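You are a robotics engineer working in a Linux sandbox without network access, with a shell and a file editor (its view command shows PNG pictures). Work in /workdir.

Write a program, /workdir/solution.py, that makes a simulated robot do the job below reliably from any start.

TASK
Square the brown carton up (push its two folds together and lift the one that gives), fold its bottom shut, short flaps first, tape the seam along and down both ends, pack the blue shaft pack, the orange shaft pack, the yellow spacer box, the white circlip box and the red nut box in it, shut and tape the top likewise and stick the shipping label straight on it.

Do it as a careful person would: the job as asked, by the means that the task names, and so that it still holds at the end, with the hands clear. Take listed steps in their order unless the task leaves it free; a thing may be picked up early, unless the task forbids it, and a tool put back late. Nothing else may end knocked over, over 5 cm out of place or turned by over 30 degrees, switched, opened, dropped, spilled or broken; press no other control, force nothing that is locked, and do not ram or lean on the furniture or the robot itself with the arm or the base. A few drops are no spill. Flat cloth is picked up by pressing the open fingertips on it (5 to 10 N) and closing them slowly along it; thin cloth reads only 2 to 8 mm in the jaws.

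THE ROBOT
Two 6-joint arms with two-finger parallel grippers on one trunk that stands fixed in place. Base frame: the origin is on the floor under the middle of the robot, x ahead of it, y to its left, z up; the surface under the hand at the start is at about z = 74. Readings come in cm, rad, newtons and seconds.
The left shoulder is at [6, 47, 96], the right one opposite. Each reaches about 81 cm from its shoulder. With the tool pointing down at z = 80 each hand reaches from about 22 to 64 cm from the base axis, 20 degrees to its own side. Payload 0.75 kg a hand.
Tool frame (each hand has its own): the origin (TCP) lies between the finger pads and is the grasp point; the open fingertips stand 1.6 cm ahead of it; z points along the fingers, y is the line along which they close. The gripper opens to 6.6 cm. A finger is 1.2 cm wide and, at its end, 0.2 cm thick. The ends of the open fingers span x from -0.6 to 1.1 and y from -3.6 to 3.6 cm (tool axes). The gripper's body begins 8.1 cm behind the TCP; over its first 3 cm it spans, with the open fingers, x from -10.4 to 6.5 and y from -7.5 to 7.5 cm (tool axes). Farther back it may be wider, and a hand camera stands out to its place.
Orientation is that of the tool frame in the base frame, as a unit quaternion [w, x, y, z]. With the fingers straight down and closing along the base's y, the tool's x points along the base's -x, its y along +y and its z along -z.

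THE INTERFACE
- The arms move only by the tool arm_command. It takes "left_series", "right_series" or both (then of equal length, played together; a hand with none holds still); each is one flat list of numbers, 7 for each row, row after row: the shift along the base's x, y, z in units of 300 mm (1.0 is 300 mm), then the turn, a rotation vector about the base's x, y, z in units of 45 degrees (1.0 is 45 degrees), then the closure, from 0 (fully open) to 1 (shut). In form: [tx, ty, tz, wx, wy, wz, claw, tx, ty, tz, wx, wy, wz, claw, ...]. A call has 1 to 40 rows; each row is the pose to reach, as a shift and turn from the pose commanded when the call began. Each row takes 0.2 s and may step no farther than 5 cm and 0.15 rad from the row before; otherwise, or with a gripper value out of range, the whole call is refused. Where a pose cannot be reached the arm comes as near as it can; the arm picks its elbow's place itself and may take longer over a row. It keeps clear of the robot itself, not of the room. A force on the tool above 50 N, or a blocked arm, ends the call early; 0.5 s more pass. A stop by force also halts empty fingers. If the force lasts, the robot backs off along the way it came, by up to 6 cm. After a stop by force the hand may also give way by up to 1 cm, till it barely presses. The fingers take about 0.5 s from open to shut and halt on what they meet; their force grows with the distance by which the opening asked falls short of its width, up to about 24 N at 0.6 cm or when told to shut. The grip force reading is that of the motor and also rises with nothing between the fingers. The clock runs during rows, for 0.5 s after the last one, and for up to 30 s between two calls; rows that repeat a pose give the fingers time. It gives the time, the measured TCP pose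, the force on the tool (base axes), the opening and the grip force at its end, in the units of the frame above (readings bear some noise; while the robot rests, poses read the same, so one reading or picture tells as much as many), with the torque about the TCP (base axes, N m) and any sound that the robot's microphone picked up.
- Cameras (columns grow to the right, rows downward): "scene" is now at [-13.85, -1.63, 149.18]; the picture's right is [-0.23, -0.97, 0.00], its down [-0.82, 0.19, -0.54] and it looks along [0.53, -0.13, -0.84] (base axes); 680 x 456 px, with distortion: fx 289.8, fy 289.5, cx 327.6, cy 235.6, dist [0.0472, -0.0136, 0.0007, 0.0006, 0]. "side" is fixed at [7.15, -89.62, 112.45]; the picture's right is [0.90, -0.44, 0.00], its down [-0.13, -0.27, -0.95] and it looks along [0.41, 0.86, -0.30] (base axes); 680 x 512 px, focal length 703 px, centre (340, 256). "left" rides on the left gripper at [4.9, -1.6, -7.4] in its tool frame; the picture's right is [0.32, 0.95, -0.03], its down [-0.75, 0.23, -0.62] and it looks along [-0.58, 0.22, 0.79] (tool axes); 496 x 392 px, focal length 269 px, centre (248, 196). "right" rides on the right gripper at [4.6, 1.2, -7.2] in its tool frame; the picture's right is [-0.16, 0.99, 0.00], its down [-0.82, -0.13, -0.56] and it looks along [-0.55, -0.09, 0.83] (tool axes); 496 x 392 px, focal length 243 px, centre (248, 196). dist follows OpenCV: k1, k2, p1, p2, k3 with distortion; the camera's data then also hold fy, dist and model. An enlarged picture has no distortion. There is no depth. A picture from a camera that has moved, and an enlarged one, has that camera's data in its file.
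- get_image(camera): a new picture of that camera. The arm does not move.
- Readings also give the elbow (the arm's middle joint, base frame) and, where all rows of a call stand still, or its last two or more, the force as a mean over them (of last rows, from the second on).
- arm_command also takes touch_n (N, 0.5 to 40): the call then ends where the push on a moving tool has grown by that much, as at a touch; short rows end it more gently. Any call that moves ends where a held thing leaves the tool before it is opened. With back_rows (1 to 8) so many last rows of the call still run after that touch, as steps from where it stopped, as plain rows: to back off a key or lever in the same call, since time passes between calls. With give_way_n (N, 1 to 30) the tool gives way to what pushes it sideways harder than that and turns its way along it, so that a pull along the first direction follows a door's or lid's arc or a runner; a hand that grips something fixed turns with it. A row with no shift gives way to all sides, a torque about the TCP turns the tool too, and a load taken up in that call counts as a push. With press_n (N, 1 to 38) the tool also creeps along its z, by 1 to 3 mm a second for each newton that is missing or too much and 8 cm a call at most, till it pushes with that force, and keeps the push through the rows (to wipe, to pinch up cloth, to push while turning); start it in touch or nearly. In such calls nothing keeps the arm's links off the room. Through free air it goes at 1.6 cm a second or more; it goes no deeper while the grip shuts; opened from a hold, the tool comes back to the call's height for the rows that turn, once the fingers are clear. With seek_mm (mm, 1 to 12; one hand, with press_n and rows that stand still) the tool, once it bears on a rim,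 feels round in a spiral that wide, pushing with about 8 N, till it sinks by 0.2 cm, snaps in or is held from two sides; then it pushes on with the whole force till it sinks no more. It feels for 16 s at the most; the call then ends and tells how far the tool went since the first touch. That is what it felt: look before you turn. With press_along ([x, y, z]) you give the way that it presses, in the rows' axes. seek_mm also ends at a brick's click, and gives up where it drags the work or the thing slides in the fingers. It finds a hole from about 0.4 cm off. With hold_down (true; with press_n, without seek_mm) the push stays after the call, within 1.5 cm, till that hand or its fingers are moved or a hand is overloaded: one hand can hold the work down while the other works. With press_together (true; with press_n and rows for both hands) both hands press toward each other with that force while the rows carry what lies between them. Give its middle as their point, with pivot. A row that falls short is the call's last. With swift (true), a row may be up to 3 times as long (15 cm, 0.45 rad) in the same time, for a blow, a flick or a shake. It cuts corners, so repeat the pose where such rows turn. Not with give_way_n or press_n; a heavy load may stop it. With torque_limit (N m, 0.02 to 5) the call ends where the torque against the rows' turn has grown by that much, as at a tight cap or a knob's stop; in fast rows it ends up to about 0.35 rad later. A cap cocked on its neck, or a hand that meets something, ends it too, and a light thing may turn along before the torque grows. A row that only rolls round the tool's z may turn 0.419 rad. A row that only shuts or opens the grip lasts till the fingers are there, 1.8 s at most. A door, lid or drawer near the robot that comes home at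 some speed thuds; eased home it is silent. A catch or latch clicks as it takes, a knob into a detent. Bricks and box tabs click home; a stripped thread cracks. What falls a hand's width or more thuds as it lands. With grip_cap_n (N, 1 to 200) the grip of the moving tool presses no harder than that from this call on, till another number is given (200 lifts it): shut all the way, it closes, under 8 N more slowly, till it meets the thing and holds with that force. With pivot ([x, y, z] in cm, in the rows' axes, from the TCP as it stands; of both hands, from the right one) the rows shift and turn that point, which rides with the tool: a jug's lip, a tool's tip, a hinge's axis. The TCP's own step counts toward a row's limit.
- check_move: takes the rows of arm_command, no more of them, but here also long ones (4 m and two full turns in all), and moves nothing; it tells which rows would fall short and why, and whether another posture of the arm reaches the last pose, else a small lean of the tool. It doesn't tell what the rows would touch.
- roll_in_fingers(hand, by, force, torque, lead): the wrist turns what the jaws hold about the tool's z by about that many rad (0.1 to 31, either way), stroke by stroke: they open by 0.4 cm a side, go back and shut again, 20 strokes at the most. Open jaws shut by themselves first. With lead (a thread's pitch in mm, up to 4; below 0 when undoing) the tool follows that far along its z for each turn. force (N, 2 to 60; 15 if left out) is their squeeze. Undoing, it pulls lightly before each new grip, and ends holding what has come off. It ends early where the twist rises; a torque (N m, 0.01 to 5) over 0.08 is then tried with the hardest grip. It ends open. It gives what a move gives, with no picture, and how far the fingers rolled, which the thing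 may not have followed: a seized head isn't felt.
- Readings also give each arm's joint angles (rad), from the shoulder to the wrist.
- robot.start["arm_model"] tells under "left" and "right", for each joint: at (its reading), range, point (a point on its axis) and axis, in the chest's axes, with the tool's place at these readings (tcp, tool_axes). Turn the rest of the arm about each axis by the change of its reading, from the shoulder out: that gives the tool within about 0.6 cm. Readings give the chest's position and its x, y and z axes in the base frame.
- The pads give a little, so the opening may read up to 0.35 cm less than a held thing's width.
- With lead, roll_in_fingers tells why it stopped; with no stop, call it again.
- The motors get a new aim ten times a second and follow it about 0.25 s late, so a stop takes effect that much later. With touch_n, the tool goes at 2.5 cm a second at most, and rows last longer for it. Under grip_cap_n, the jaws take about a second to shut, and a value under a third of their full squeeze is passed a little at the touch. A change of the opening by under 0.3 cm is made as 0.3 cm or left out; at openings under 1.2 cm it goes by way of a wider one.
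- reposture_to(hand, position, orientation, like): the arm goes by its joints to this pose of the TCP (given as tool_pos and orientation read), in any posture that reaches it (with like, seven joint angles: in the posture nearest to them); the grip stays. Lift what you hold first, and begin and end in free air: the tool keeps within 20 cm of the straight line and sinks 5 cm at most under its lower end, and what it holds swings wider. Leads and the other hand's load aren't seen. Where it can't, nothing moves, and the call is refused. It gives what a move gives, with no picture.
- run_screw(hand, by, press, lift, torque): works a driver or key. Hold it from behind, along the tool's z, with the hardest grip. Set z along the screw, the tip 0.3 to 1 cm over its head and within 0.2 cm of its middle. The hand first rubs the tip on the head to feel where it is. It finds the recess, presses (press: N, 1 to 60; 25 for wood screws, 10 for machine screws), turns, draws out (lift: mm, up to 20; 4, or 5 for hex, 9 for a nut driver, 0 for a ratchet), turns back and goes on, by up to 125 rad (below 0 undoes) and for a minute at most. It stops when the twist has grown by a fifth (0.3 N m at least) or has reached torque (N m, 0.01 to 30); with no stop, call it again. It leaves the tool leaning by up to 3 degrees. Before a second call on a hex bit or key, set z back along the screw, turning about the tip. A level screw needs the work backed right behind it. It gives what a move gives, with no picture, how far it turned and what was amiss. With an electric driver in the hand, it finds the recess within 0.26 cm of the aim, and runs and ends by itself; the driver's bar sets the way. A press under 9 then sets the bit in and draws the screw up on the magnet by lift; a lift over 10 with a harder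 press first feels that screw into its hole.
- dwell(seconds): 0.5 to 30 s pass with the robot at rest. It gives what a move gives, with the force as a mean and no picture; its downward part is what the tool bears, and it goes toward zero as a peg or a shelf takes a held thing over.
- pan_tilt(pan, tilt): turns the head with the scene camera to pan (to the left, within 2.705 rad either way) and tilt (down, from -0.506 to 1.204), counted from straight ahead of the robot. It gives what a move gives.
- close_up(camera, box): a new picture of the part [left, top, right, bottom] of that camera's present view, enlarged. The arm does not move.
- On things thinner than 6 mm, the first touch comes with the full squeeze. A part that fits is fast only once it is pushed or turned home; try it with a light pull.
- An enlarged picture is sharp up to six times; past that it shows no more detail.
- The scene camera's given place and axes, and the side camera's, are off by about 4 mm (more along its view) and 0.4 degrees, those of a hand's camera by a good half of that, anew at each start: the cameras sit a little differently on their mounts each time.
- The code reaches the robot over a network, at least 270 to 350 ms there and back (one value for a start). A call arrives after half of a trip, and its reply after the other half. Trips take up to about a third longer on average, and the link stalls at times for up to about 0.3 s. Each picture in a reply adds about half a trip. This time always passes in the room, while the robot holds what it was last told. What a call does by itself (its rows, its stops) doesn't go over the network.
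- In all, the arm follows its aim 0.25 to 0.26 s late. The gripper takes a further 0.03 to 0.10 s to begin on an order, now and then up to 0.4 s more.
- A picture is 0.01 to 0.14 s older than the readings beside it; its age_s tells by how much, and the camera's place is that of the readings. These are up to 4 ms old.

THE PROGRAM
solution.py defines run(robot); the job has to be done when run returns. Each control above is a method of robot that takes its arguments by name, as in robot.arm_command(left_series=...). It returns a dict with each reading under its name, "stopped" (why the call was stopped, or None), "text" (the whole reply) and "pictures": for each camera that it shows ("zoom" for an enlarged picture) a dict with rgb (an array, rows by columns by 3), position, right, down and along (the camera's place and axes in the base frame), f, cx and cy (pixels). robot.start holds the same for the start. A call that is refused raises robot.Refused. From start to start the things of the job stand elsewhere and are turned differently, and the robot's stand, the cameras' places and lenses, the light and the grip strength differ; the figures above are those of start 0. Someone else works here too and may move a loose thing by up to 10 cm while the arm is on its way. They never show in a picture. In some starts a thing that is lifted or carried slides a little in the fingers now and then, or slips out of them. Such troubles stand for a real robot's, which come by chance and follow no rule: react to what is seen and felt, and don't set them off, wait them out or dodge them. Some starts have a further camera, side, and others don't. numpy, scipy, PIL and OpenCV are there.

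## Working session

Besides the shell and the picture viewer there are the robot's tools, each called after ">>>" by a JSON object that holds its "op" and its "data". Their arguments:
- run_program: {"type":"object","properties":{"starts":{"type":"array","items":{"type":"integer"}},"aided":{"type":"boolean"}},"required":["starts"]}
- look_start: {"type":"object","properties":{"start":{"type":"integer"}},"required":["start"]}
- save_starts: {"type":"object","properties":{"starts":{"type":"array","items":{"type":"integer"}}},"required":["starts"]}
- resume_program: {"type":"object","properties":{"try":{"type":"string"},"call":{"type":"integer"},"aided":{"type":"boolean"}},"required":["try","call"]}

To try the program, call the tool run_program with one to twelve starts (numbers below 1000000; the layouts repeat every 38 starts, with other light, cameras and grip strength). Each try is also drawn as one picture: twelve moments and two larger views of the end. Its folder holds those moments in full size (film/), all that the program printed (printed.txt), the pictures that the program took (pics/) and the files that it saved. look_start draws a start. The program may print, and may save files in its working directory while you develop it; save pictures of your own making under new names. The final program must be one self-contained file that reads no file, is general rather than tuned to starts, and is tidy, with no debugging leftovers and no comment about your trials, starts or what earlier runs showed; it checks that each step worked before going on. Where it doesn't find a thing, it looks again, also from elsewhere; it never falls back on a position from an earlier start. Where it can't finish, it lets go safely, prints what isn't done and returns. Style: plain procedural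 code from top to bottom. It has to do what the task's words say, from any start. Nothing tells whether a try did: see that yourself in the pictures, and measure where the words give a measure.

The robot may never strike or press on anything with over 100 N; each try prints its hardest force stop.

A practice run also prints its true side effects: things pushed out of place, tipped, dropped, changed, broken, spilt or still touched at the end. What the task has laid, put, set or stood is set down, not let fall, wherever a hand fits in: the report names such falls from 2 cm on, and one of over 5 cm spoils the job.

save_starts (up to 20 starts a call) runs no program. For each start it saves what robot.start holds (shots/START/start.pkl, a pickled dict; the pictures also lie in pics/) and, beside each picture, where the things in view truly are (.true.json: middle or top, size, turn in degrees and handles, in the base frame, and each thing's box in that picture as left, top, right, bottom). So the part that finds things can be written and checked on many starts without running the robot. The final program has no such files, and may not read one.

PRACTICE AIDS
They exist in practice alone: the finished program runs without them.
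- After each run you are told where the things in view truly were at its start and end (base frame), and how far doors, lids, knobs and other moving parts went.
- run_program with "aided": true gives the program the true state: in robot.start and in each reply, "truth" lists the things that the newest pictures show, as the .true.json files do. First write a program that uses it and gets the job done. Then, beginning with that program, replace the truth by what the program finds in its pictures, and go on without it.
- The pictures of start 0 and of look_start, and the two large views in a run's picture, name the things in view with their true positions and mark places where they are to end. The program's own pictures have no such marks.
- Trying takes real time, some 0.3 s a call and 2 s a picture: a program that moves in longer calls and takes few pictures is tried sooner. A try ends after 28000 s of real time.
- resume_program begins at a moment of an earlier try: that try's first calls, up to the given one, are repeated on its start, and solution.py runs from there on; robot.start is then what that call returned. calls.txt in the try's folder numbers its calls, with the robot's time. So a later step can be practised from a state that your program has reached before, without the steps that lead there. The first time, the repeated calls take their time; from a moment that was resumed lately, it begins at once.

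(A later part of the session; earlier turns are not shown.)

View /workdir/v/a.png

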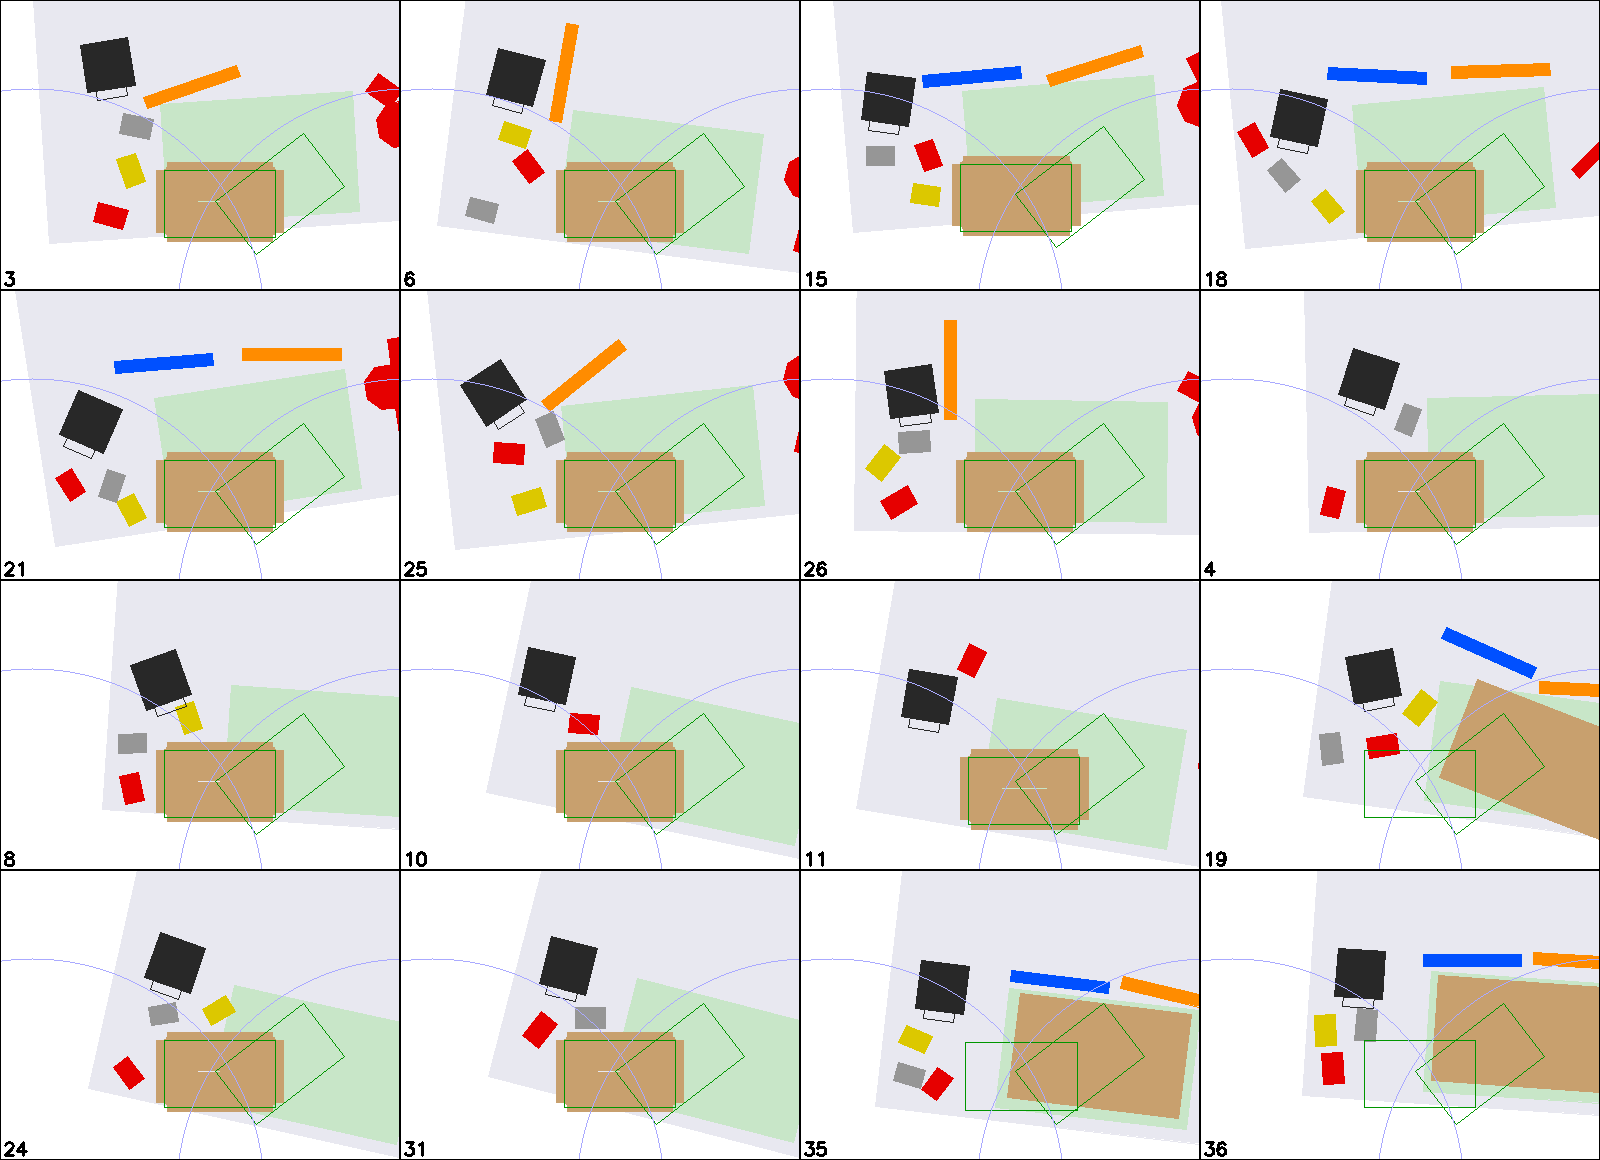

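```bash
cd /workdir && wc -l prog/*.py && cat prog/l_pack.py
```

```text
   546 prog/a_core.py
    54 prog/b_look.py
   120 prog/c_outline.py
   162 prog/d_things.py
    92 prog/dev.py
   178 prog/e_calibrate.py
   152 prog/f_square.py
    84 prog/g_carry.py
    79 prog/h_shut.py
   118 prog/i_take.py
    94 prog/j_tape.py
    47 prog/k_flip.py
   273 prog/l_pack.py
    66 prog/m_label.py
    73 prog/n_run.py
  2138 total
# ------------------------------------------------------------------ packing

FLOOR = BOARD / 2 - HINGE_HEIGHTS[1]
# Where things go in the carton, as u, w and the height that they rest on: the packs side by side, the boxes in a row on them.
PACK_SLOTS = [(0, across, FLOOR) for across in (2.3, -2.3)]
BOX_SLOTS = [(way, 0, FLOOR + 2.8) for way in (8.7, -8.7, 0)]


def inside_flap(hand, outward, angle, up=0.0):
    """A pose with the fingertips on the inside of a flap that leans out by this angle."""
    c, s = cos_sin(angle)
    return on_carton(outward * (CARTON_HALF - 0.9 + 6 * s) + (4.9 + 6 * c + up) * Z, tool(lean(-X, 35), x=X), 0, hand)


def splay_flaps():
    """Bends the upper flaps outward, opposite ones at once, to give a hand room between them."""
    see_standing()
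    rows = [(X, -30, 5)] + [(outward, angle) for outward in (X, -Y) for angle in (-25, 0, 20, 36, 37, 36, 10, -25)] + [(-Y, -25, 5)]
    routes = come_to_carton(lambda: {hand: [inside_flap(hand, *row) for row in rows] for hand in HANDS})
    along(routes, 1, None, step=0.9)
    for hand in HANDS:
        park(hand)
    see_standing((-15, -15, -15, -15), OPEN)
    if max(world["upper flaps"][::2]) > -4:
        raise Trouble("the flaps do not stay apart")


@functools.cache
def leaning_fingers(end, slant, sideways):
    return turn(Z, end) @ turn(X, sideways) @ tool(lean(X, slant), x=-X)


def around(block, end, slant, sideways, back=0.0, offset=0.0, play=2.4):
    """A pose with a finger on each side of a pack or box. The hand leans by slant along it and by sideways across it."""
    half = block[2]
    opening = min(2 * half[1] + play, FULL_OPENING)
    fingers = leaning_fingers(end, slant, sideways)
    lowest = 0.55 + opening / 2 * abs(cos_sin(sideways)[1]) + 0.6 * abs(cos_sin(slant)[1])
    depth = 0.4 + min(half[2] - lowest, 0.8)
    return in_frame(block, [offset, 0, 0.4] - (depth / fingers[2, 2] + back) * fingers[:, 2], fingers, opening)


def route_around(block, grip, offset=0.0):
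    return [around(block, *grip, back, offset, play) for back, play in ((10, 2.4), (3.5, 2.4), (0, 2.4), (0, 0.8))]


def likely_grips(hand, name, block, grips, offset, weight):
    """Those of the grips that a hand has the reach, the room and the strength for."""
    tips, fingers, openings = (np.array(part) for part in zip(*(around(block, *grip, 0, offset) for grip in grips)))
    joints = postures_for(hand, tips + Z, fingers)
    rooms = np.minimum(clearance(hand, joints[:, 0], openings[0], (name, "table", *HANDS)), strength_to_spare(hand, tips, fingers, weight))
    return list(itertools.compress(grips, (joint_margin(joints).max(1) > 0.08) & (rooms > 0.3)))


def room_to_grip(hand, name, block, grip):
    """How much room a hand has to take a pack or box that lies like this block."""
    return room_along(hand, route_around(block, grip) + [around((block[0] + 5 * Z, *block[1:]), *grip)], (name, "table", *HANDS))


def grips_for(name):
    """Ways to take a pack or box, as end, slant and sideways; the most upright first."""
    sideways = (0, 7, -7, 13, -13) + ((20, -20) if name in BOXES else ())
    return sorted(itertools.product((0, 180), range(-32, 33, 8), sideways), key=lambda grip: abs(grip[1]) + 3 * abs(grip[2]))


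def over_slot(hand, name, slot, slant, carried_at, up=0.0, opening=0.0):
    """The pose that holds a thing, whose middle is at carried_at in the tool's axes, in a slot. The hand leans to the carton's middle."""
    inward = SIDE[hand] * X
    fingers = turn(X, 5.8 * slot[1]) @ tool(lean(inward, slant), x=-inward)
    return on_carton(slot + (things[name][2][2] + 0.3 + up) * Z - fingers @ carried_at, fingers, opening)


def packing_plan(name, block, slots, reserve=0.0):
    """The best hand, grip, slot and slant in the carton for a thing that lies like this block, or None."""
    @functools.cache
    def room_at_table(hand, grip):
        return room_to_grip(hand, name, block, grip)

    @functools.cache
    def room_in_carton(hand, slot, slant):
        route = [over_slot(hand, name, slot, slant, -0.7 * Z, up, 2 * block[2][1] + 1) for up in (15 - slot[2], 0)]
        return room_along(hand, route, ("table", *HANDS))

    def awkwardness(hand, grip, slot, slant):
        roll = 5.8 * slot[1] * SIDE[hand] - grip[2]
        return abs(grip[1]) + 3 * abs(grip[2]) + abs(roll) + 5 * abs(slant - grip[1]) + 40 * slots.index(slot) * (name in BOXES)

    plans = sorted(((hand, grip, slot, grip[1] + pitch) for hand in HANDS
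                    for grip in likely_grips(hand, name, block, grips_for(name), 0, WEIGHTS[name] + 0.4 * reserve)
                    for slot in slots for pitch in (0, -8, 8, -16)), key=lambda plan: awkwardness(*plan))
    for least in (1.0, 0.2 + 0.7 * reserve):
        for hand, grip, slot, slant in plans:
            if room_at_table(hand, grip) > least and room_in_carton(hand, slot, slant) > least / 2 - 0.2:
                return hand, grip, slot, slant
    return None


def drawn(block, end, swing, pull, lift=0.0):
    """Where a pack lies when one end (1 or -1) is swung round the other, pulled and lifted."""
    middle, axes, half = block
    turned = axes @ turn(Z, swing) @ turn(Y, -end * np.degrees(lift / (2 * half[0])))
    return middle + end * ((half[0] + pull) * turned[:, 0] - half[0] * axes[:, 0]), turned, half


def drawing_route(name, end, strokes, grip):
    """Poses that take a pack near one end and draw it over the table, by strokes of swing and pull."""
    offset, stages = end * (things[name][2][0] - 2), [things[name]]
    for stroke in strokes:
        stages.append(drawn(stages[-1], end, *stroke))
    return (route_around(stages[0], grip, offset) + [around(drawn(block, end, 0, 0, 1.3), *grip, 0, offset, 0.8) for block in stages]
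            + [around(stages[-1], *grip, back, offset, 0.8) for back in (0, 0.3, 6)])


def outline_of(block):
    middle, axes, half = block
    return middle + np.array([[x, y, 0] for x in np.linspace(-1, 1, 2 + int(half[0])) for y in (-1, 0, 1)]) * half @ axes.T


def gap_to_others(name, block):
    return gap_to(outline_of(block), [part for other in solids if other != name for part in solids[other]]).min()


def trips(before, after, end):
    """Whether the end of a pack that lies on the table would be pushed against the mat's edge."""
    gaps = [gap_to(middle - end * half[0] * axes[:, 0], [world["mat"]]) for middle, axes, half in (before, after)]
    return gaps[0] > -2 and gaps[1] < min(gaps[0], 2)


def drawing_plan(name, slots):
    """Searches for draws that bring a pack to where it can be lifted. Gives hand, end, strokes and grip of the first."""
    every_grip = sorted(itertools.product((0, 180), (0, 12, 24, 36, 48), range(-36, 37, 9)), key=lambda grip: abs(grip[1] - 13) + 3 * abs(grip[2]))
    first_gap, queue, seen = gap_to_others(name, things[name]) - 0.1, [], set()

    def offer(effort, block, grips, draws):
        way_to_go = min(length((block[0] - shoulder(hand)) * FLAT) for hand in HANDS)
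        heapq.heappush(queue, (effort + way_to_go, draws, effort, block, grips))

    def offer_new_draws(effort, block, draws):
        for hand, end in itertools.product(HANDS, (1, -1)):
            offer(effort + 8, block, every_grip, draws + [(hand, end, ())])

    @functools.cache
    def best_grip(hand, end, strokes):
        return most_room(hand, every_grip, lambda *grip: drawing_route(name, end, strokes, grip), (name, "table", *HANDS), 1.0)

    offer_new_draws(0, things[name], [])
    while queue and len(seen) < 9000:
        _, draws, effort, block, grips = heapq.heappop(queue)
        hand, end, strokes = draws[-1]
        state = (hand, end, not strokes, *np.round(block[0] / 2), round(yaw_of(block[1][:, 0]) / 8))
        if state in seen or gap_to_others(name, block) < (1.6 if draws[1:] else min(0.8, first_gap)):
            continue
        seen.add(state)
        grips = likely_grips(hand, name, block, grips, end * (block[2][0] - 2), 0)
        if not grips or (draws[1:] and best_grip(*draws[0])[0] < 0):
            continue
        for swing, pull in ((8, 0), (-8, 0), (0, 3), (0, -3)):
            after = drawn(block, end, swing, pull)
            if pull >= 0 or not trips(block, after, end):
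                offer(effort + 1 + 2 * (pull < 0), after, grips, draws[:-1] + [(hand, end, (*strokes, (swing, pull)))])
        if strokes:
            offer_new_draws(effort + abs(grips[0][2]) / 6, block, draws)
            if packing_plan(name, block, slots, 1.0) and best_grip(*draws[0])[0] >= 0:
                note("search", len(seen), len(draws))  # dev
                return *draws[0], best_grip(*draws[0])[1]
    raise Trouble(f"the {name} is out of reach")


def draw_nearer(name, slots):
    """A pack is too heavy to lift at arm's length, so it is first drawn nearer by one end."""
    hand, end, strokes, grip = drawing_plan(name, slots)
    note("draw", name, hand, end, "".join({8: "L", -8: "R", 3: "p", -3: "X"}[sum(s)] for s in strokes), grip)  # dev
    park(OTHER[hand])
    travel(hand, drawing_route(name, end, strokes, grip))
    check_unmoved(hand, name)
    route = drawing_route(name, end, strokes, grip)
    move(step=0.9, hold=1, **{hand: route[1:4]})
    set_jaws(0, [hand], SQUEEZES[name])
    show("end grip", [hand])  # dev
    move(step=0.4, hold=1, push={hand: WEIGHTS[name] / 2 * Z}, **{hand: [(*route[4][:2], 0)]})
    move(step=0.8, swing=3, **{hand: [(*pose[:2], 0) for pose in route[5:-3]]})
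    show("drawn", [hand])  # dev
    move(step=0.4, push={hand: 0 * Z}, **{hand: [(*route[-3][:2], 0)]})
    move(hold=3, **{hand: [(*route[-2][:2], 5.5)]})
    move(**{hand: [(*route[-1][:2], 5.5)]})
    for stroke in strokes:
        note_place(name, drawn(things[name], end, *stroke))
    note("expected", things[name][0], yaw_of(things[name][1][:, 0]))  # dev
    spotted(name, look(hand), 0.35)


def moving_plan(name, suits):
    """The hand, grip and block with which a box gets to the nearest free spot that suits(block), or None."""
    middle, axes, half = block = things[name]
    hand = min(HANDS, key=lambda hand: length(middle - shoulder(hand)) - 12 * SIDE[hand])
    grips = [grip for grip in grips_for(name) if room_to_grip(hand, name, block, grip) > 0.2]
    shifts = sorted(itertools.product(range(-30, 31, 2), range(-30, 31, 2), range(-90, 91, 15)), key=lambda shift: length(np.divide(shift, [1, 1, 8])))
    for x, y, yaw in shifts if grips else ():
        goal = (middle + [x, y, 0], turn(Z, yaw) @ axes, half)
        beside = (*goal[:2], half + 1.8 * Y)
        if gap_to(corners_of(*goal), [world["table top"]]).max() < -1.5 and gap_to_others(name, beside) > 1.2 and suits(goal):
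            for grip in grips:
                if room_to_grip(hand, name, goal, grip) > 0.8:
                    return hand, grip, goal
    return None


def move_aside(name, hand, grip, goal):
    note("aside", name, hand, grip, things[name][0], goal[0], yaw_of(goal[1][:, 0]))  # dev
    take(hand, name, lambda: route_around(things[name], grip))
    put_down(hand, goal)
    park(hand)


def make_room():
    """Moves the boxes away from where the carton is going to be handled."""
    middle, axes, half = find(CARTON)
    needed = [(middle - 24 * axes[:, 0], axes, np.array([4.0, 3.0, 9.0])), (middle - 22 * axes[:, 0], axes, np.array([3.5, 13.5, 9.0]))]
    needed += [(*standing_frame(*world[place]), CARTON_HALF + [3.5, 2.5, 20]) for place in ("packing place", "taping place")]

    def out_of_the_way(block):
        return gap_to(outline_of(block), needed).min() > 1

    for _ in range(6):
        in_the_way = [name for name in BOXES if gap_to(outline_of(find(name)), needed).min() < 0]
        if not in_the_way:
            return
        plans = ((name, moving_plan(name, out_of_the_way)) for name in in_the_way)
        name, plan = next((pair for pair in plans if pair[1]), (in_the_way[0], None))
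        if not plan:
            break
        move_aside(name, *plan)
    raise Trouble(f"the {name} is in the carton's way")


def pack(name):
    """Puts a pack or box into one of the free slots."""
    slots = [slot for slot in (PACK_SLOTS if name in PACKS else BOX_SLOTS) if slot not in world["packed"].values()]
    see_standing()
    find(name)
    for _ in range(7):
        plan = packing_plan(name, things[name], slots)
        if plan:
            break
        if name in PACKS:
            draw_nearer(name, slots)
        elif detour := moving_plan(name, lambda block: packing_plan(name, block, slots)):
            move_aside(name, *detour)
    if not plan:
        raise Trouble(f"no hand can bring the {name} to the carton")
    hand, grip, slot, slant = plan
    note("plan", name, plan)  # dev
    park(OTHER[hand])
    take(hand, name, lambda: route_around(things[name], grip))

    def route(*heights):
        return [over_slot(hand, name, slot, slant, arms[hand]["weight point"], up) for up in heights]

    top = 15 - slot[2] + things[name][2][0] * abs(cos_sin(slant - grip[1])[1])
    travel(hand, route(top, 0))
    see_in_hand(hand)
    see_standing()
    move(step=1, hold=1, **{hand: route(top, 2)})
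    down = route(0)
    move(step=0.4, hold=1, **{hand: down})
    show("down", [hand]); dev_inside(hand)  # dev
    if pose_now(hand)[0][2] > down[0][0][2] + 1 or not gripped(hand, name):
        raise Trouble(f"the {name} does not get down into the carton")
    release(hand, min(2 * things[name][2][1] + 1.2, FULL_OPENING))
    world["packed"][name] = slot
    move(step=1.2, **{hand: [shifted(hand, top * Z)]})
    dev_inside(hand)  # dev
    park(hand)
```

```bash
cd /workdir && cat prog/a_core.py
```

```text
"""Squares a carton up, shuts and tapes its bottom, packs it, shuts and tapes its top, and labels it.

Lengths are in cm, forces in newtons and angles in degrees, but joint angles in rad.
A hand's pose is (point between the fingertips, tool axes as columns, opening).
A carton's axes are u (along it, toward the right arm), w (across it, away from the robot) and Z.
"""
import functools
import heapq
import itertools
import re

import cv2
import numpy as np
from scipy.optimize import least_squares
from scipy.spatial import cKDTree
from scipy.spatial.transform import Rotation

X, Y, Z = np.eye(3)
FLAT = np.array([1.0, 1.0, 0.0])
CUBE = np.array(list(itertools.product((-1.0, 1.0), repeat=3)))
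HANDS = ("left", "right")
OTHER = {"left": "right", "right": "left"}
SIDE = {"left": 1.0, "right": -1.0}

link = {}     # the robot and its latest readings
arms = {}     # for each hand: where it was sent, how it is calibrated and what it holds
world = {}    # what has been found out about the workplace
things = {}   # where each thing was last seen, as a block: (middle, axes, half sizes)
solids = {}   # what the arms keep clear of: name -> list of blocks


class Trouble(Exception):
    """A step did not work out."""


# ------------------------------------------------------------------ geometry

def unit(v):
    return np.asarray(v, float) / np.linalg.norm(v, axis=-1, keepdims=True)


def length(v):
    return np.linalg.norm(v, axis=-1)


def cos_sin(angle):
    return np.cos(np.radians(angle)), np.sin(np.radians(angle))


def matrix_of(rotation_vector):
    return Rotation.from_rotvec(rotation_vector).as_matrix()


def vector_of(rotation_matrix):
    return Rotation.from_matrix(rotation_matrix).as_rotvec()


def turn(axis, angle):
    return matrix_of(unit(axis) * np.radians(angle))


def angle_between(a, b):
    """Angle in rad between two sets of axes."""
    return np.arccos(np.clip(((a * b).sum((-1, -2)) - 1) / 2, -1, 1))


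def heading(yaw):
    return np.array([*cos_sin(yaw), 0.0])


def yaw_of(direction):
    return np.degrees(np.arctan2(direction[1], direction[0]))


def corners_of(middle, axes, half):
    return middle + CUBE * half @ axes.T


def in_frame(frame, tip, fingers, opening):
    """A pose that is given in the own frame of a thing."""
    return frame[0] + frame[1] @ tip, frame[1] @ fingers, opening


def lean(toward, angle):
    """Straight down, swung toward a level direction."""
    c, s = cos_sin(angle)
    return s * unit(toward) - c * Z


def tool(z, x=None, y=None):
    """Tool axes with the fingers along z and with x or y as near as can be to the one given."""
    z = unit(z)
    x = unit(np.cross(y, z) if x is None else x - z * (z @ x))
    return np.column_stack([x, np.cross(z, x), z])


# ------------------------------------------------------------------ the arms' model

UPPER_ARM, FOREARM, ELBOW_KINK = 30.59, 30.0, 0.196
TCP_TO_TIP = np.array([0.25, 0.0, 1.6])
WRIST_TO_TIP = TCP_TO_TIP + 19.97 * Z
FULL_OPENING = 6.6
JOINT_LOW = np.array([-3.054, -1.815, 0.58, -3.054, -1.832, -3.054])
JOINT_HIGH = np.array([3.054, 1.221, 3.0, 3.054, 2.199, 3.054])
JOINT_STIFFNESS = np.array([200.0, 250.0, 420.0, 110.0, 200.0, 20.0])
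LOAD_FRICTION = np.array([0, 0.52, 0, 0, 0, 0])
AS_BUILT = np.zeros(11)   # a calibration: six joint offsets, the shoulder's shift and its tilt

# Balls (x, y, z from the fingertips, radius) that fill a finger and the rest of the hand.
FINGER_BALLS = np.array([[0, 0.2, -0.4, 0.45], [0, 0.6, -2.6, 1.0], [-0.2, 1.1, -5.2, 1.7], [-0.2, 1.2, -7.8, 2.2]])
HAND_BALLS = np.array([[x, y, -11.0, 1.35] for x in (-2.2, 1.8) for y in (-6.2, -2.1, 2.1, 6.2)]
                      + [[4.6, -1.2, -9.6, 1.6], [4.6, 1.2, -9.6, 1.6], [-9.3, 0, -13.2, 3.0], [-4.5, 0, -15.5, 3.0],
                         [0, 0, -14.5, 3.3], [0, 0, -18.0, 3.3], [0, 0, -21.6, 3.5]])
FOREARM_BALLS = np.array([[0.22, 5.0], [0.45, 3.5], [0.65, 3.0], [0.82, 3.0], [1.0, 4.0]])   # share of the way to the elbow, radius


def shoulder(hand):
    return np.array([6.0, 47.0 * SIDE[hand], 96.0])


def joint_turn(axis, angles):
    i, j = (axis + 1) % 3, (axis + 2) % 3
    m = np.zeros(np.shape(angles) + (3, 3))
    m[..., axis, axis] = 1
    m[..., i, i] = m[..., j, j] = np.cos(angles)
    m[..., j, i] = np.sin(angles)
    m[..., i, j] = -m[..., j, i]
    return m


def arm_points(hand, joints, calibration=None):
    """Fingertip point, tool axes, wrist and elbow for one posture or for rows of postures."""
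    cal = arms[hand]["calibration"] if calibration is None else calibration
    q = np.moveaxis(joints + cal[:6], -1, 0)
    waist = matrix_of([cal[9], cal[10], 0]) @ joint_turn(2, -SIDE[hand] * q[0])
    elbow = shoulder(hand) + cal[6:9] + (waist @ joint_turn(1, q[1] + ELBOW_KINK))[..., 2] * UPPER_ARM
    forearm = waist @ joint_turn(1, q[1] + q[2])
    wrist = elbow + forearm[..., 2] * FOREARM
    axes = forearm @ joint_turn(2, -SIDE[hand] * q[3]) @ joint_turn(1, q[4]) @ joint_turn(2, -SIDE[hand] * q[5])
    return wrist + axes @ WRIST_TO_TIP, axes, wrist, elbow


def postures_for(hand, tips, axes):
    """Both wrist postures for each of n poses (n, 2, 6); too far a pose gives a straight elbow."""
    cal, sign = arms[hand]["calibration"], -SIDE[hand]
    base = matrix_of([cal[9], cal[10], 0])
    out = (tips - axes @ WRIST_TO_TIP - shoulder(hand) - cal[6:9]) @ base
    reach = np.clip(length(out), 1.0, UPPER_ARM + FOREARM - 1e-6)
    azimuth, slope = np.arctan2(out[:, 1], out[:, 0]), np.arctan2(length(out[:, :2]), out[:, 2])
    upper = slope - np.arccos((UPPER_ARM ** 2 + reach ** 2 - FOREARM ** 2) / (2 * UPPER_ARM * reach)) - ELBOW_KINK
    fore = slope + np.arccos((FOREARM ** 2 + reach ** 2 - UPPER_ARM ** 2) / (2 * FOREARM * reach))
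    m = np.swapaxes(base @ joint_turn(2, azimuth) @ joint_turn(1, fore), 1, 2) @ axes
    both = [[sign * azimuth, upper, fore - upper, sign * np.arctan2(flip * m[:, 1, 2], flip * m[:, 0, 2]),
             flip * np.arccos(np.clip(m[:, 2, 2], -1, 1)), sign * np.arctan2(flip * m[:, 2, 1], -flip * m[:, 2, 0])]
            for flip in (1, -1)]
    return (np.moveaxis(np.array(both), -1, 0) - cal[:6] + np.pi) % (2 * np.pi) - np.pi


def joint_margin(joints):
    return np.minimum(joints - JOINT_LOW, JOINT_HIGH - joints).min(-1)


def point_rates(hand, joints, offset):
    """A point that rides on the tool, and how far it goes per rad of each joint (n, 3, 6)."""
    tips, axes = arm_points(hand, joints[:, None] + 1e-5 * np.eye(7, 6))[:2]
    points = tips + axes @ offset
    return points[:, 6], np.swapaxes(points[:, :6] - points[:, 6:], 1, 2) / 1e-5


def arm_balls(hand, joints, opening, loaded=True):
    """Middles (n, k, 3) and radii (k) of balls that fill the hand, what it holds and the forearm."""
    tips, axes, wrist, elbow = arm_points(hand, joints)
    finger = FINGER_BALLS + [0, opening / 2, 0, 0]
    balls = np.vstack([finger, finger * [1, -1, 1, 1], HAND_BALLS] + [arms[hand]["load"]] * loaded)
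    on_hand = tips[:, None] + balls[:, :3] @ np.swapaxes(axes, 1, 2)
    on_forearm = wrist[:, None] + FOREARM_BALLS[:, :1] * (elbow - wrist)[:, None]
    return np.concatenate([on_hand, on_forearm], 1), np.r_[balls[:, 3], FOREARM_BALLS[:, 1]]


def gap_to(points, blocks):
    """How far each point is from the nearest of the blocks; below zero inside."""
    if not blocks:
        return np.full(np.shape(points)[:-1], np.inf)
    middles, axes, halves = (np.array(part, float) for part in zip(*blocks))
    beyond = np.abs((np.reshape(points, (1, -1, 3)) - middles[:, None]) @ axes) - halves[:, None]
    return (length(np.maximum(beyond, 0)) + np.minimum(beyond.max(-1), 0)).min(0).reshape(np.shape(points)[:-1])


def strength_to_spare(hand, tips, axes, weight):
    """How many kg cm more the shoulder could raise."""
    tips = tips - shoulder(hand)
    wrist = tips - axes @ WRIST_TO_TIP
    elbow_out = length(wrist * FLAT) / 2 - wrist[..., 2] * np.sqrt(np.abs((UPPER_ARM / length(wrist)) ** 2 - 0.25))
    return arms[hand]["strength"] - 0.83 * elbow_out - length((0.89 * wrist + (0.36 + 0.136 * weight) * tips) * FLAT)


def clearance(hand, joints, opening, ignore=()):
    """For each posture, the least gap between the arm and the table, the robot and all solids."""
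    points, radii = arm_balls(hand, joints, opening)
    x, y, z = np.moveaxis(points, -1, 0)
    platform = np.hypot(np.maximum(x - 18, 0), np.maximum(z - 83.5, 0))
    turrets = np.hypot(np.maximum(np.hypot(x - 6, np.abs(y) - 47) - 8.7, 0), np.maximum(z - 98, 0))
    gaps = [platform - 1.2, turrets - 1.2, gap_to(points, [block for name in solids if name not in ignore for block in solids[name]])]
    if "table" not in ignore:
        gaps.append(z - world["table"])
    if OTHER[hand] not in ignore:
        other = arms[OTHER[hand]]
        others, other_radii = arm_balls(OTHER[hand], other["joints"][None], other["opening"])
        squares = (points ** 2).sum(-1)[..., None] + (others[0] ** 2).sum(-1) - 2 * points @ others[0].T
        gaps.append((np.sqrt(np.abs(squares)) - other_radii).min(-1))
    return (np.min(gaps, 0) - radii).min(-1)


def strength_along(hand, joints):
    """The least strength that the shoulder has to spare wherever it rises on a way. Its friction helps it to hold and to lower far more."""
    rising = joints[1:][np.diff(joints[:, 1]) < -0.002]
    return strength_to_spare(hand, *arm_points(hand, rising)[:2], arms[hand]["weight"]).min(initial=99)


# ------------------------------------------------------------------ talking to the robot

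def ask(control, **arguments):
    reply = getattr(link["robot"], control)(**arguments)
    dev_reply(control, reply)  # dev
    if "left_tool_pos" in reply:
        link["readings"] = {key: value for key, value in reply.items() if key.startswith(HANDS)}
    link["sounds"] += " ".join(re.findall(r"heard.*", reply["text"]))
    return reply


def reading(hand, name):
    return np.array(link["readings"][f"{hand}_{name}"], float)


def joints_now(hand):
    return np.delete(reading(hand, "joint angles"), 2)


def pose_now(hand):
    return arm_points(hand, joints_now(hand))[:2]


def pose_sent(hand):
    return (*arm_points(hand, arms[hand]["joints"])[:2], arms[hand]["opening"])


def as_command(hand, joints):
    """The TCP pose that the robot has to be told in order to aim its motors at these joint angles."""
    tips, axes = arm_points(hand, joints, AS_BUILT)[:2]
    return tips - axes @ TCP_TO_TIP, axes


def joint_lag(hand, joints, way):
    """How far weight and friction leave each joint from its aim, by the way (-1 to 1) that it last turned."""
    levers = -point_rates(hand, np.atleast_2d(joints), -15 * Z)[1][:, 2].reshape(joints.shape)
    falling = [3.5, 4.2, 11.6, 5.7, 6.4, 3.3] + levers * [0, 0.86, 0.12, 1.3, 0.6, 0]
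    rising = [-3.9, -9.3, -7.7, -4.4, -4.6, -4.3] + levers * [0, 0.27, 0.13, 1.2, 0.5, 0]
    return (falling * (1 - way) + rising * (1 + way)) / 2000


def restate_command(hand):
    """Makes the commanded pose known exactly, as it is not after a stop. The hand must be in free air."""
    arm = arms[hand]
    aim = arm["joints"] - joint_lag(hand, arm["joints"], arm["way"])
    point, axes = as_command(hand, aim)
    try:
        reply = ask("reposture_to", hand=hand, position=point.tolist(), like=np.insert(aim, 2, 0).tolist(),
                    orientation=np.roll(Rotation.from_matrix(axes).as_quat(), 1).tolist())
    except link["robot"].Refused:
        return
    if reply["stopped"]:
        take_stock(hand)
    else:
        arm.update(command=(point, axes), exact=True)


def take_stock(hand):
    """After a stop the arm is told to stay where it is."""
    joints, way = joints_now(hand), np.zeros(6)
    arms[hand].update(joints=joints, way=way, push=np.zeros(3), exact=False,
                      command=as_command(hand, joints - joint_lag(hand, joints, way)))


def between(rows, places):
    """Rows read off at fractional row numbers."""
    low = np.minimum(places.astype(int), len(rows) - 2)
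    share = (places - low).reshape((-1,) + (1,) * (rows.ndim - 1))
    return rows[low] * (1 - share) + rows[low + 1] * share


def split_steps(sizes):
    """Fractional row numbers that cut each step into as many parts as its size asks for."""
    return np.concatenate([[0.0]] + [k + np.arange(1, n + 1) / n for k, n in enumerate(sizes.astype(int) + 1)])


def keep_point_straight(hand, joints, places):
    """In-between postures whose first three joints keep the hand's working point on its straight line."""
    offset = arms[hand]["working point"]
    wanted = between(point_rates(hand, joints, offset)[0], places)
    joints = between(joints, places)
    for _ in range(5):
        points, rates = point_rates(hand, joints, offset)
        rates_t = np.swapaxes(rates[..., :3], 1, 2)
        joints[:, :3] += np.linalg.solve(rates_t @ rates[..., :3] + np.eye(3), rates_t @ (wanted - points)[..., None])[..., 0]
    return joints


def motor_rows(hand, joints, openings, push):
    """Rows of: motor aims, joints, ways of turning, push and opening."""
    arm = arms[hand]
    ways = [arm["way"]]
    for change in np.diff(joints, axis=0):
        ways.append(np.clip(ways[-1] + change / 0.003, -1, 1))
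    pushes = np.linspace(arm["push"], arm["push"] if push is None else push, len(joints))
    torques = arm["weight"] * point_rates(hand, joints, arm["weight point"])[1][:, 2] * (1 - LOAD_FRICTION * ways)
    torques += np.einsum("ni,nij->nj", pushes, point_rates(hand, joints, arm["working point"])[1])
    bend = torques / 100 / JOINT_STIFFNESS
    return np.column_stack([joints - joint_lag(hand, joints, np.array(ways)) + bend, joints, ways, pushes, openings])


def follow(paths, push=None, **options):
    """Takes the arms along {hand: (rows of joints, openings)}, which begin where they stand.

    push is {hand: force}: what the hand is to exert by the end, and from then on.
    """
    places = split_steps(np.max([np.abs(np.diff(joints, axis=0)).max(1) for joints, _ in paths.values()], 0) / 0.13)
    rows = {hand: motor_rows(hand, keep_point_straight(hand, joints, places), between(openings, places), (push or {}).get(hand))
            for hand, (joints, openings) in paths.items()}
    sizes = []
    for hand in paths:
        points, axes = as_command(hand, rows[hand][:, :6])
        points[0], axes[0] = arms[hand]["command"]
        sizes += [length(np.diff(points, axis=0)) / 4.6, angle_between(axes[1:], axes[:-1]) / 0.14]
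    places = split_steps(np.max(sizes, 0))[1:]
    rows = {hand: between(rows[hand], places) for hand in paths}
    done = 0
    while done < len(places):
        commands = {hand: as_command(hand, rows[hand][done:done + 40, :6]) for hand in paths}
        near = np.all([angle_between(commands[hand][1], arms[hand]["command"][1]) < 2.9 for hand in paths], 0)
        count = len(near) if near.all() else int(near.argmin())
        series = {}
        for hand, (points, axes) in commands.items():
            point, start = arms[hand]["command"]
            closure = np.clip(1 - rows[hand][done:done + 40, 21] / FULL_OPENING, 0, 1)
            table = np.column_stack([(points - point) / 30, vector_of(axes @ start.T) / (np.pi / 4), closure])
            series[f"{hand}_series"] = table[:count].ravel().tolist()
        reply = ask("arm_command", **series, **options)
        stop = reply["stopped"] or ("a pose was out of reach" if "out of reach" in reply["text"] else "")
        count = min([count] + [int(row) for row in re.findall(r"in row (\d+)", stop)])
        done += count
        for hand, (points, axes) in commands.items():
            row = rows[hand][done - 1]
            arms[hand].update(command=(points[count - 1], axes[count - 1]), joints=row[6:12], way=row[12:18], push=row[18:21], opening=row[21])
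            dev_moved(hand, row, stop, options)  # dev
            if stop:
                take_stock(hand)
        if "left the tool" in stop and not any(arms[hand]["holds"] and f"{hand} hand" in stop for hand in paths):
            rest = {hand: (np.vstack([arms[hand]["joints"], rows[hand][done - 1:, 6:12]]),
                           np.r_[arms[hand]["opening"], rows[hand][done - 1:, 21]]) for hand in paths}
            return follow(rest, {hand: rows[hand][-1, 18:21] for hand in paths}, **options)
        if stop:
            raise Trouble(stop)


# ------------------------------------------------------------------ moving

def waypoints(routes, step=2.0, swing=7.0):
    """Cuts {hand: poses} into equally many short steps: {hand: (points, axes, openings)}."""
    counts = [max(max(length(poses[k + 1][0] - poses[k][0]) / step, np.degrees(angle_between(poses[k + 1][1], poses[k][1])) / swing)
                  for poses in routes.values()) for k in range(len(next(iter(routes.values()))) - 1)]
    places = split_steps(np.array(counts) * 0.999)
    low = np.minimum(places.astype(int), len(counts) - 1)
    cut = {}
    for hand, poses in routes.items():
        points, axes, openings = (np.array(part, float) for part in zip(*poses))
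        turns = vector_of(axes[1:] @ np.swapaxes(axes[:-1], 1, 2))
        cut[hand] = (between(points, places), matrix_of(turns[low] * (places - low)[:, None]) @ axes[low], between(openings, places))
    return cut


def joint_path(hand, points, axes, start=None, slack=6.0):
    """The smoothest rows of joints through the waypoints, or None.

    The wrist may change over to its other posture where that turns the tool off its course by less than slack.
    """
    options = postures_for(hand, points, axes)
    margins = joint_margin(options)
    unfit = np.where(margins < 0.015, np.inf, np.maximum(0.15 - margins, 0))
    if np.isinf(unfit[1:].min(1)).any():
        return None
    before, after = options[:-1, :, None], options[1:, None]
    halfway = arm_points(hand, (before + after) / 2)[1]
    off = np.degrees(angle_between(halfway, axes[:-1, None, None]) + angle_between(halfway, axes[1:, None, None])
                     - angle_between(axes[:-1], axes[1:])[:, None, None]) / 2
    steps = np.where(off > slack, np.inf, np.abs(after - before).sum(-1) + 0.2 * off)
    if start is None:
        total = unfit[0] + 0.2 * np.abs(options[0] - arms[hand]["joints"]).sum(-1)
    else:
        total = np.where(np.arange(2) == np.abs(options[0] - start).sum(-1).argmin(), 0.0, np.inf)
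    came_from = []
    for k in range(len(steps)):
        sums = total[:, None] + steps[k]
        came_from.append(sums.argmin(0))
        total = sums.min(0) + unfit[k + 1]
    if np.isinf(total.min()):
        return None
    choices = [total.argmin()]
    for origin in came_from[::-1]:
        choices.append(origin[choices[-1]])
    joints = options[np.arange(len(options)), choices[::-1]]
    if start is not None:
        joints[0] = start
    return joints


def room_along(hand, poses, ignore=(), slack=6.0):
    """The least gap that the arm would have, to things or to its joints' ends, on straight lines through the poses; -99 if it cannot follow them."""
    points, axes, openings = waypoints({hand: poses + poses[-1:]}, 3.0, 10.0)[hand]
    joints = joint_path(hand, points, axes, slack=slack)
    return -99.0 if joints is None else np.minimum(clearance(hand, joints, openings.max(), ignore), 12 * joint_margin(joints) - 0.5).min()


def most_room(hand, options, route, ignore=(), enough=1.5):
    """The first of the options whose route(*option) leaves the arm enough room, or else the one that leaves most: (room, option)."""
    rooms = []
    for option in options:
        rooms.append((room_along(hand, route(*option), ignore), option))
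        if rooms[-1][0] >= enough:
            break
    return max(rooms, key=lambda pair: pair[0])


def roomiest(hand, options, route, ignore=()):
    room, option = most_room(hand, options, route, ignore)
    note("roomiest", hand, room, option)  # dev
    if room < -1:
        raise Trouble(f"the {hand} hand has no room")
    return option


def move(step=2.0, swing=7.0, hold=0, slack=6.0, push=None, options=None, **goals):
    """Straight moves of one hand or both through lists of poses, step cm and swing degrees to a row at most."""
    routes = {hand: [pose_sent(hand)] + poses for hand, poses in goals.items()}
    longest = max(map(len, routes.values())) + hold
    cut = waypoints({hand: poses + poses[-1:] * (longest - len(poses)) for hand, poses in routes.items()}, step, swing)
    paths = {hand: (joint_path(hand, points, axes, arms[hand]["joints"], slack), openings) for hand, (points, axes, openings) in cut.items()}
    for hand, (joints, _) in paths.items():
        if joints is None:
            dev_unreachable(hand, cut[hand])  # dev
            raise Trouble(f"the {hand} arm does not reach")
    follow(paths, push, **(options or {}))


def shifted(hand, shift, opening=None):
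    """The pose that a hand was sent to, shifted."""
    point, axes, present = pose_sent(hand)
    return point + shift, axes, present if opening is None else opening


def set_jaws(opening, hands, squeeze=200):
    rows = 5 if squeeze < 24 else 3
    move(hold=rows, options={"grip_cap_n": squeeze}, **{hand: [shifted(hand, 0, opening)] for hand in hands})


def exert(**pushes):
    """Lets hands that touch something push on it with these forces."""
    move(hold=4, push=pushes, **{hand: [pose_sent(hand)] for hand in pushes})


def joint_line(corners):
    corners = np.array(corners)
    return between(corners, split_steps(np.abs(np.diff(corners, axis=0) * [1.5, 1.5, 1.2, 1, 1, 1]).max(1) / 0.12))


def raised(hand, joints, up, back):
    """A posture with the wrist higher and nearer to the shoulder, and the hand turned much as before."""
    tip, axes, wrist, _ = arm_points(hand, joints)
    options = postures_for(hand, (tip + up * Z - back * unit((wrist - shoulder(hand)) * FLAT))[None], axes[None])[0]
    return np.clip(options[np.abs(options - joints).sum(1).argmin()], JOINT_LOW + 0.05, JOINT_HIGH - 0.05)


def travel_to_posture(hand, goal, opening):
    """Goes through free air to a posture, by way of one or two higher ones where something is in between."""
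    arm = arms[hand]
    start, widest = arm["joints"], max(opening, arm["opening"])
    if np.allclose(start, goal, atol=1e-3) and opening == arm["opening"]:
        return
    ends = clearance(hand, np.array([start, goal]), widest)
    if not arm["exact"] and ends[0] > 2.5:
        restate_command(hand)
    chance = np.random.default_rng(0)
    candidates = [[start, goal]]
    for size in np.linspace(6, 30, 150):
        first, second = (raised(hand, end, *chance.uniform([0, -0.3], 1) * size) for end in (start, goal))
        middle = raised(hand, start + (goal - start) * chance.uniform(0, 1, 6), *chance.uniform([0, -0.5], 1) * size)
        candidates += [[start, middle, goal], [start, first, second, goal], [start, first, middle, second, goal]]
    candidates.sort(key=lambda corners: np.abs(np.diff(corners, axis=0)).max(1).sum())
    for wanted in (3.0, 1.2):
        for corners in candidates:
            joints = joint_line(corners)
            rows = np.arange(len(joints))
            needed = np.minimum(wanted, np.minimum(ends[0] + 0.4 * rows, ends[1] + 0.4 * rows[::-1]) - 0.6)
            gaps = clearance(hand, joints, widest)
            if (gaps >= needed).all() and (not arm["weight"] or strength_along(hand, joints) > 3 * wanted - 9):
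                strides = length(np.diff(arm_points(hand, joints)[0], axis=0))
                joints = between(joints, split_steps(strides / np.maximum(np.minimum(gaps[:-1], gaps[1:]) / 2, 1.5)))
                openings = np.interp(np.arange(len(joints)), [0, min(4, len(joints) - 1)], [arm["opening"], opening])
                follow({hand: (joints, openings)})
                if not arm["exact"] or np.abs(joints_now(hand) - goal).max() > 0.5:
                    restate_command(hand)
                return
    note("no way", hand, start, goal, ends)  # dev
    raise Trouble(f"the {hand} arm finds no free way")


def travel(hand, poses, slack=6.0):
    """Goes through free air to the first pose, in a posture from which the others can be followed."""
    points, axes, _ = waypoints({hand: poses + poses[-1:]}, 3.0, 10.0)[hand]
    joints = joint_path(hand, points, axes, slack=slack)
    if joints is None:
        dev_unreachable(hand, (points, axes))  # dev
        raise Trouble(f"the {hand} arm does not reach")
    travel_to_posture(hand, joints[0], poses[0][2])


def park(hand):
    """Takes an arm out of the scene camera's view of the table."""
    travel_to_posture(hand, np.array([-0.25, -0.5, 1.75, 0.0, 1.3, 0.0]), arms[hand]["opening"])


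def let_go_of_load(hand):
    arms[hand].update({"holds": None, "load": np.zeros((0, 4)), "working point": np.zeros(3), "weight point": np.zeros(3), "weight": 0.0})


def wake_up(robot):
    for table in (link, arms, world, things, solids):
        table.clear()
    link.update(robot=robot, sounds="", readings={key: value for key, value in robot.start.items() if key.startswith(HANDS)})
    world.update({"table": 74.0, "table felt": False, "camera": np.zeros(6), "casts": {}, "packed": {}, "upper flaps": OPEN, "lower flaps": OPEN})
    for hand in HANDS:
        arms[hand] = {"calibration": AS_BUILT, "opening": FULL_OPENING, "strength": 126.0}
        let_go_of_load(hand)
        take_stock(hand)
        restate_command(hand)
    for hand in HANDS:
        park(hand)
```

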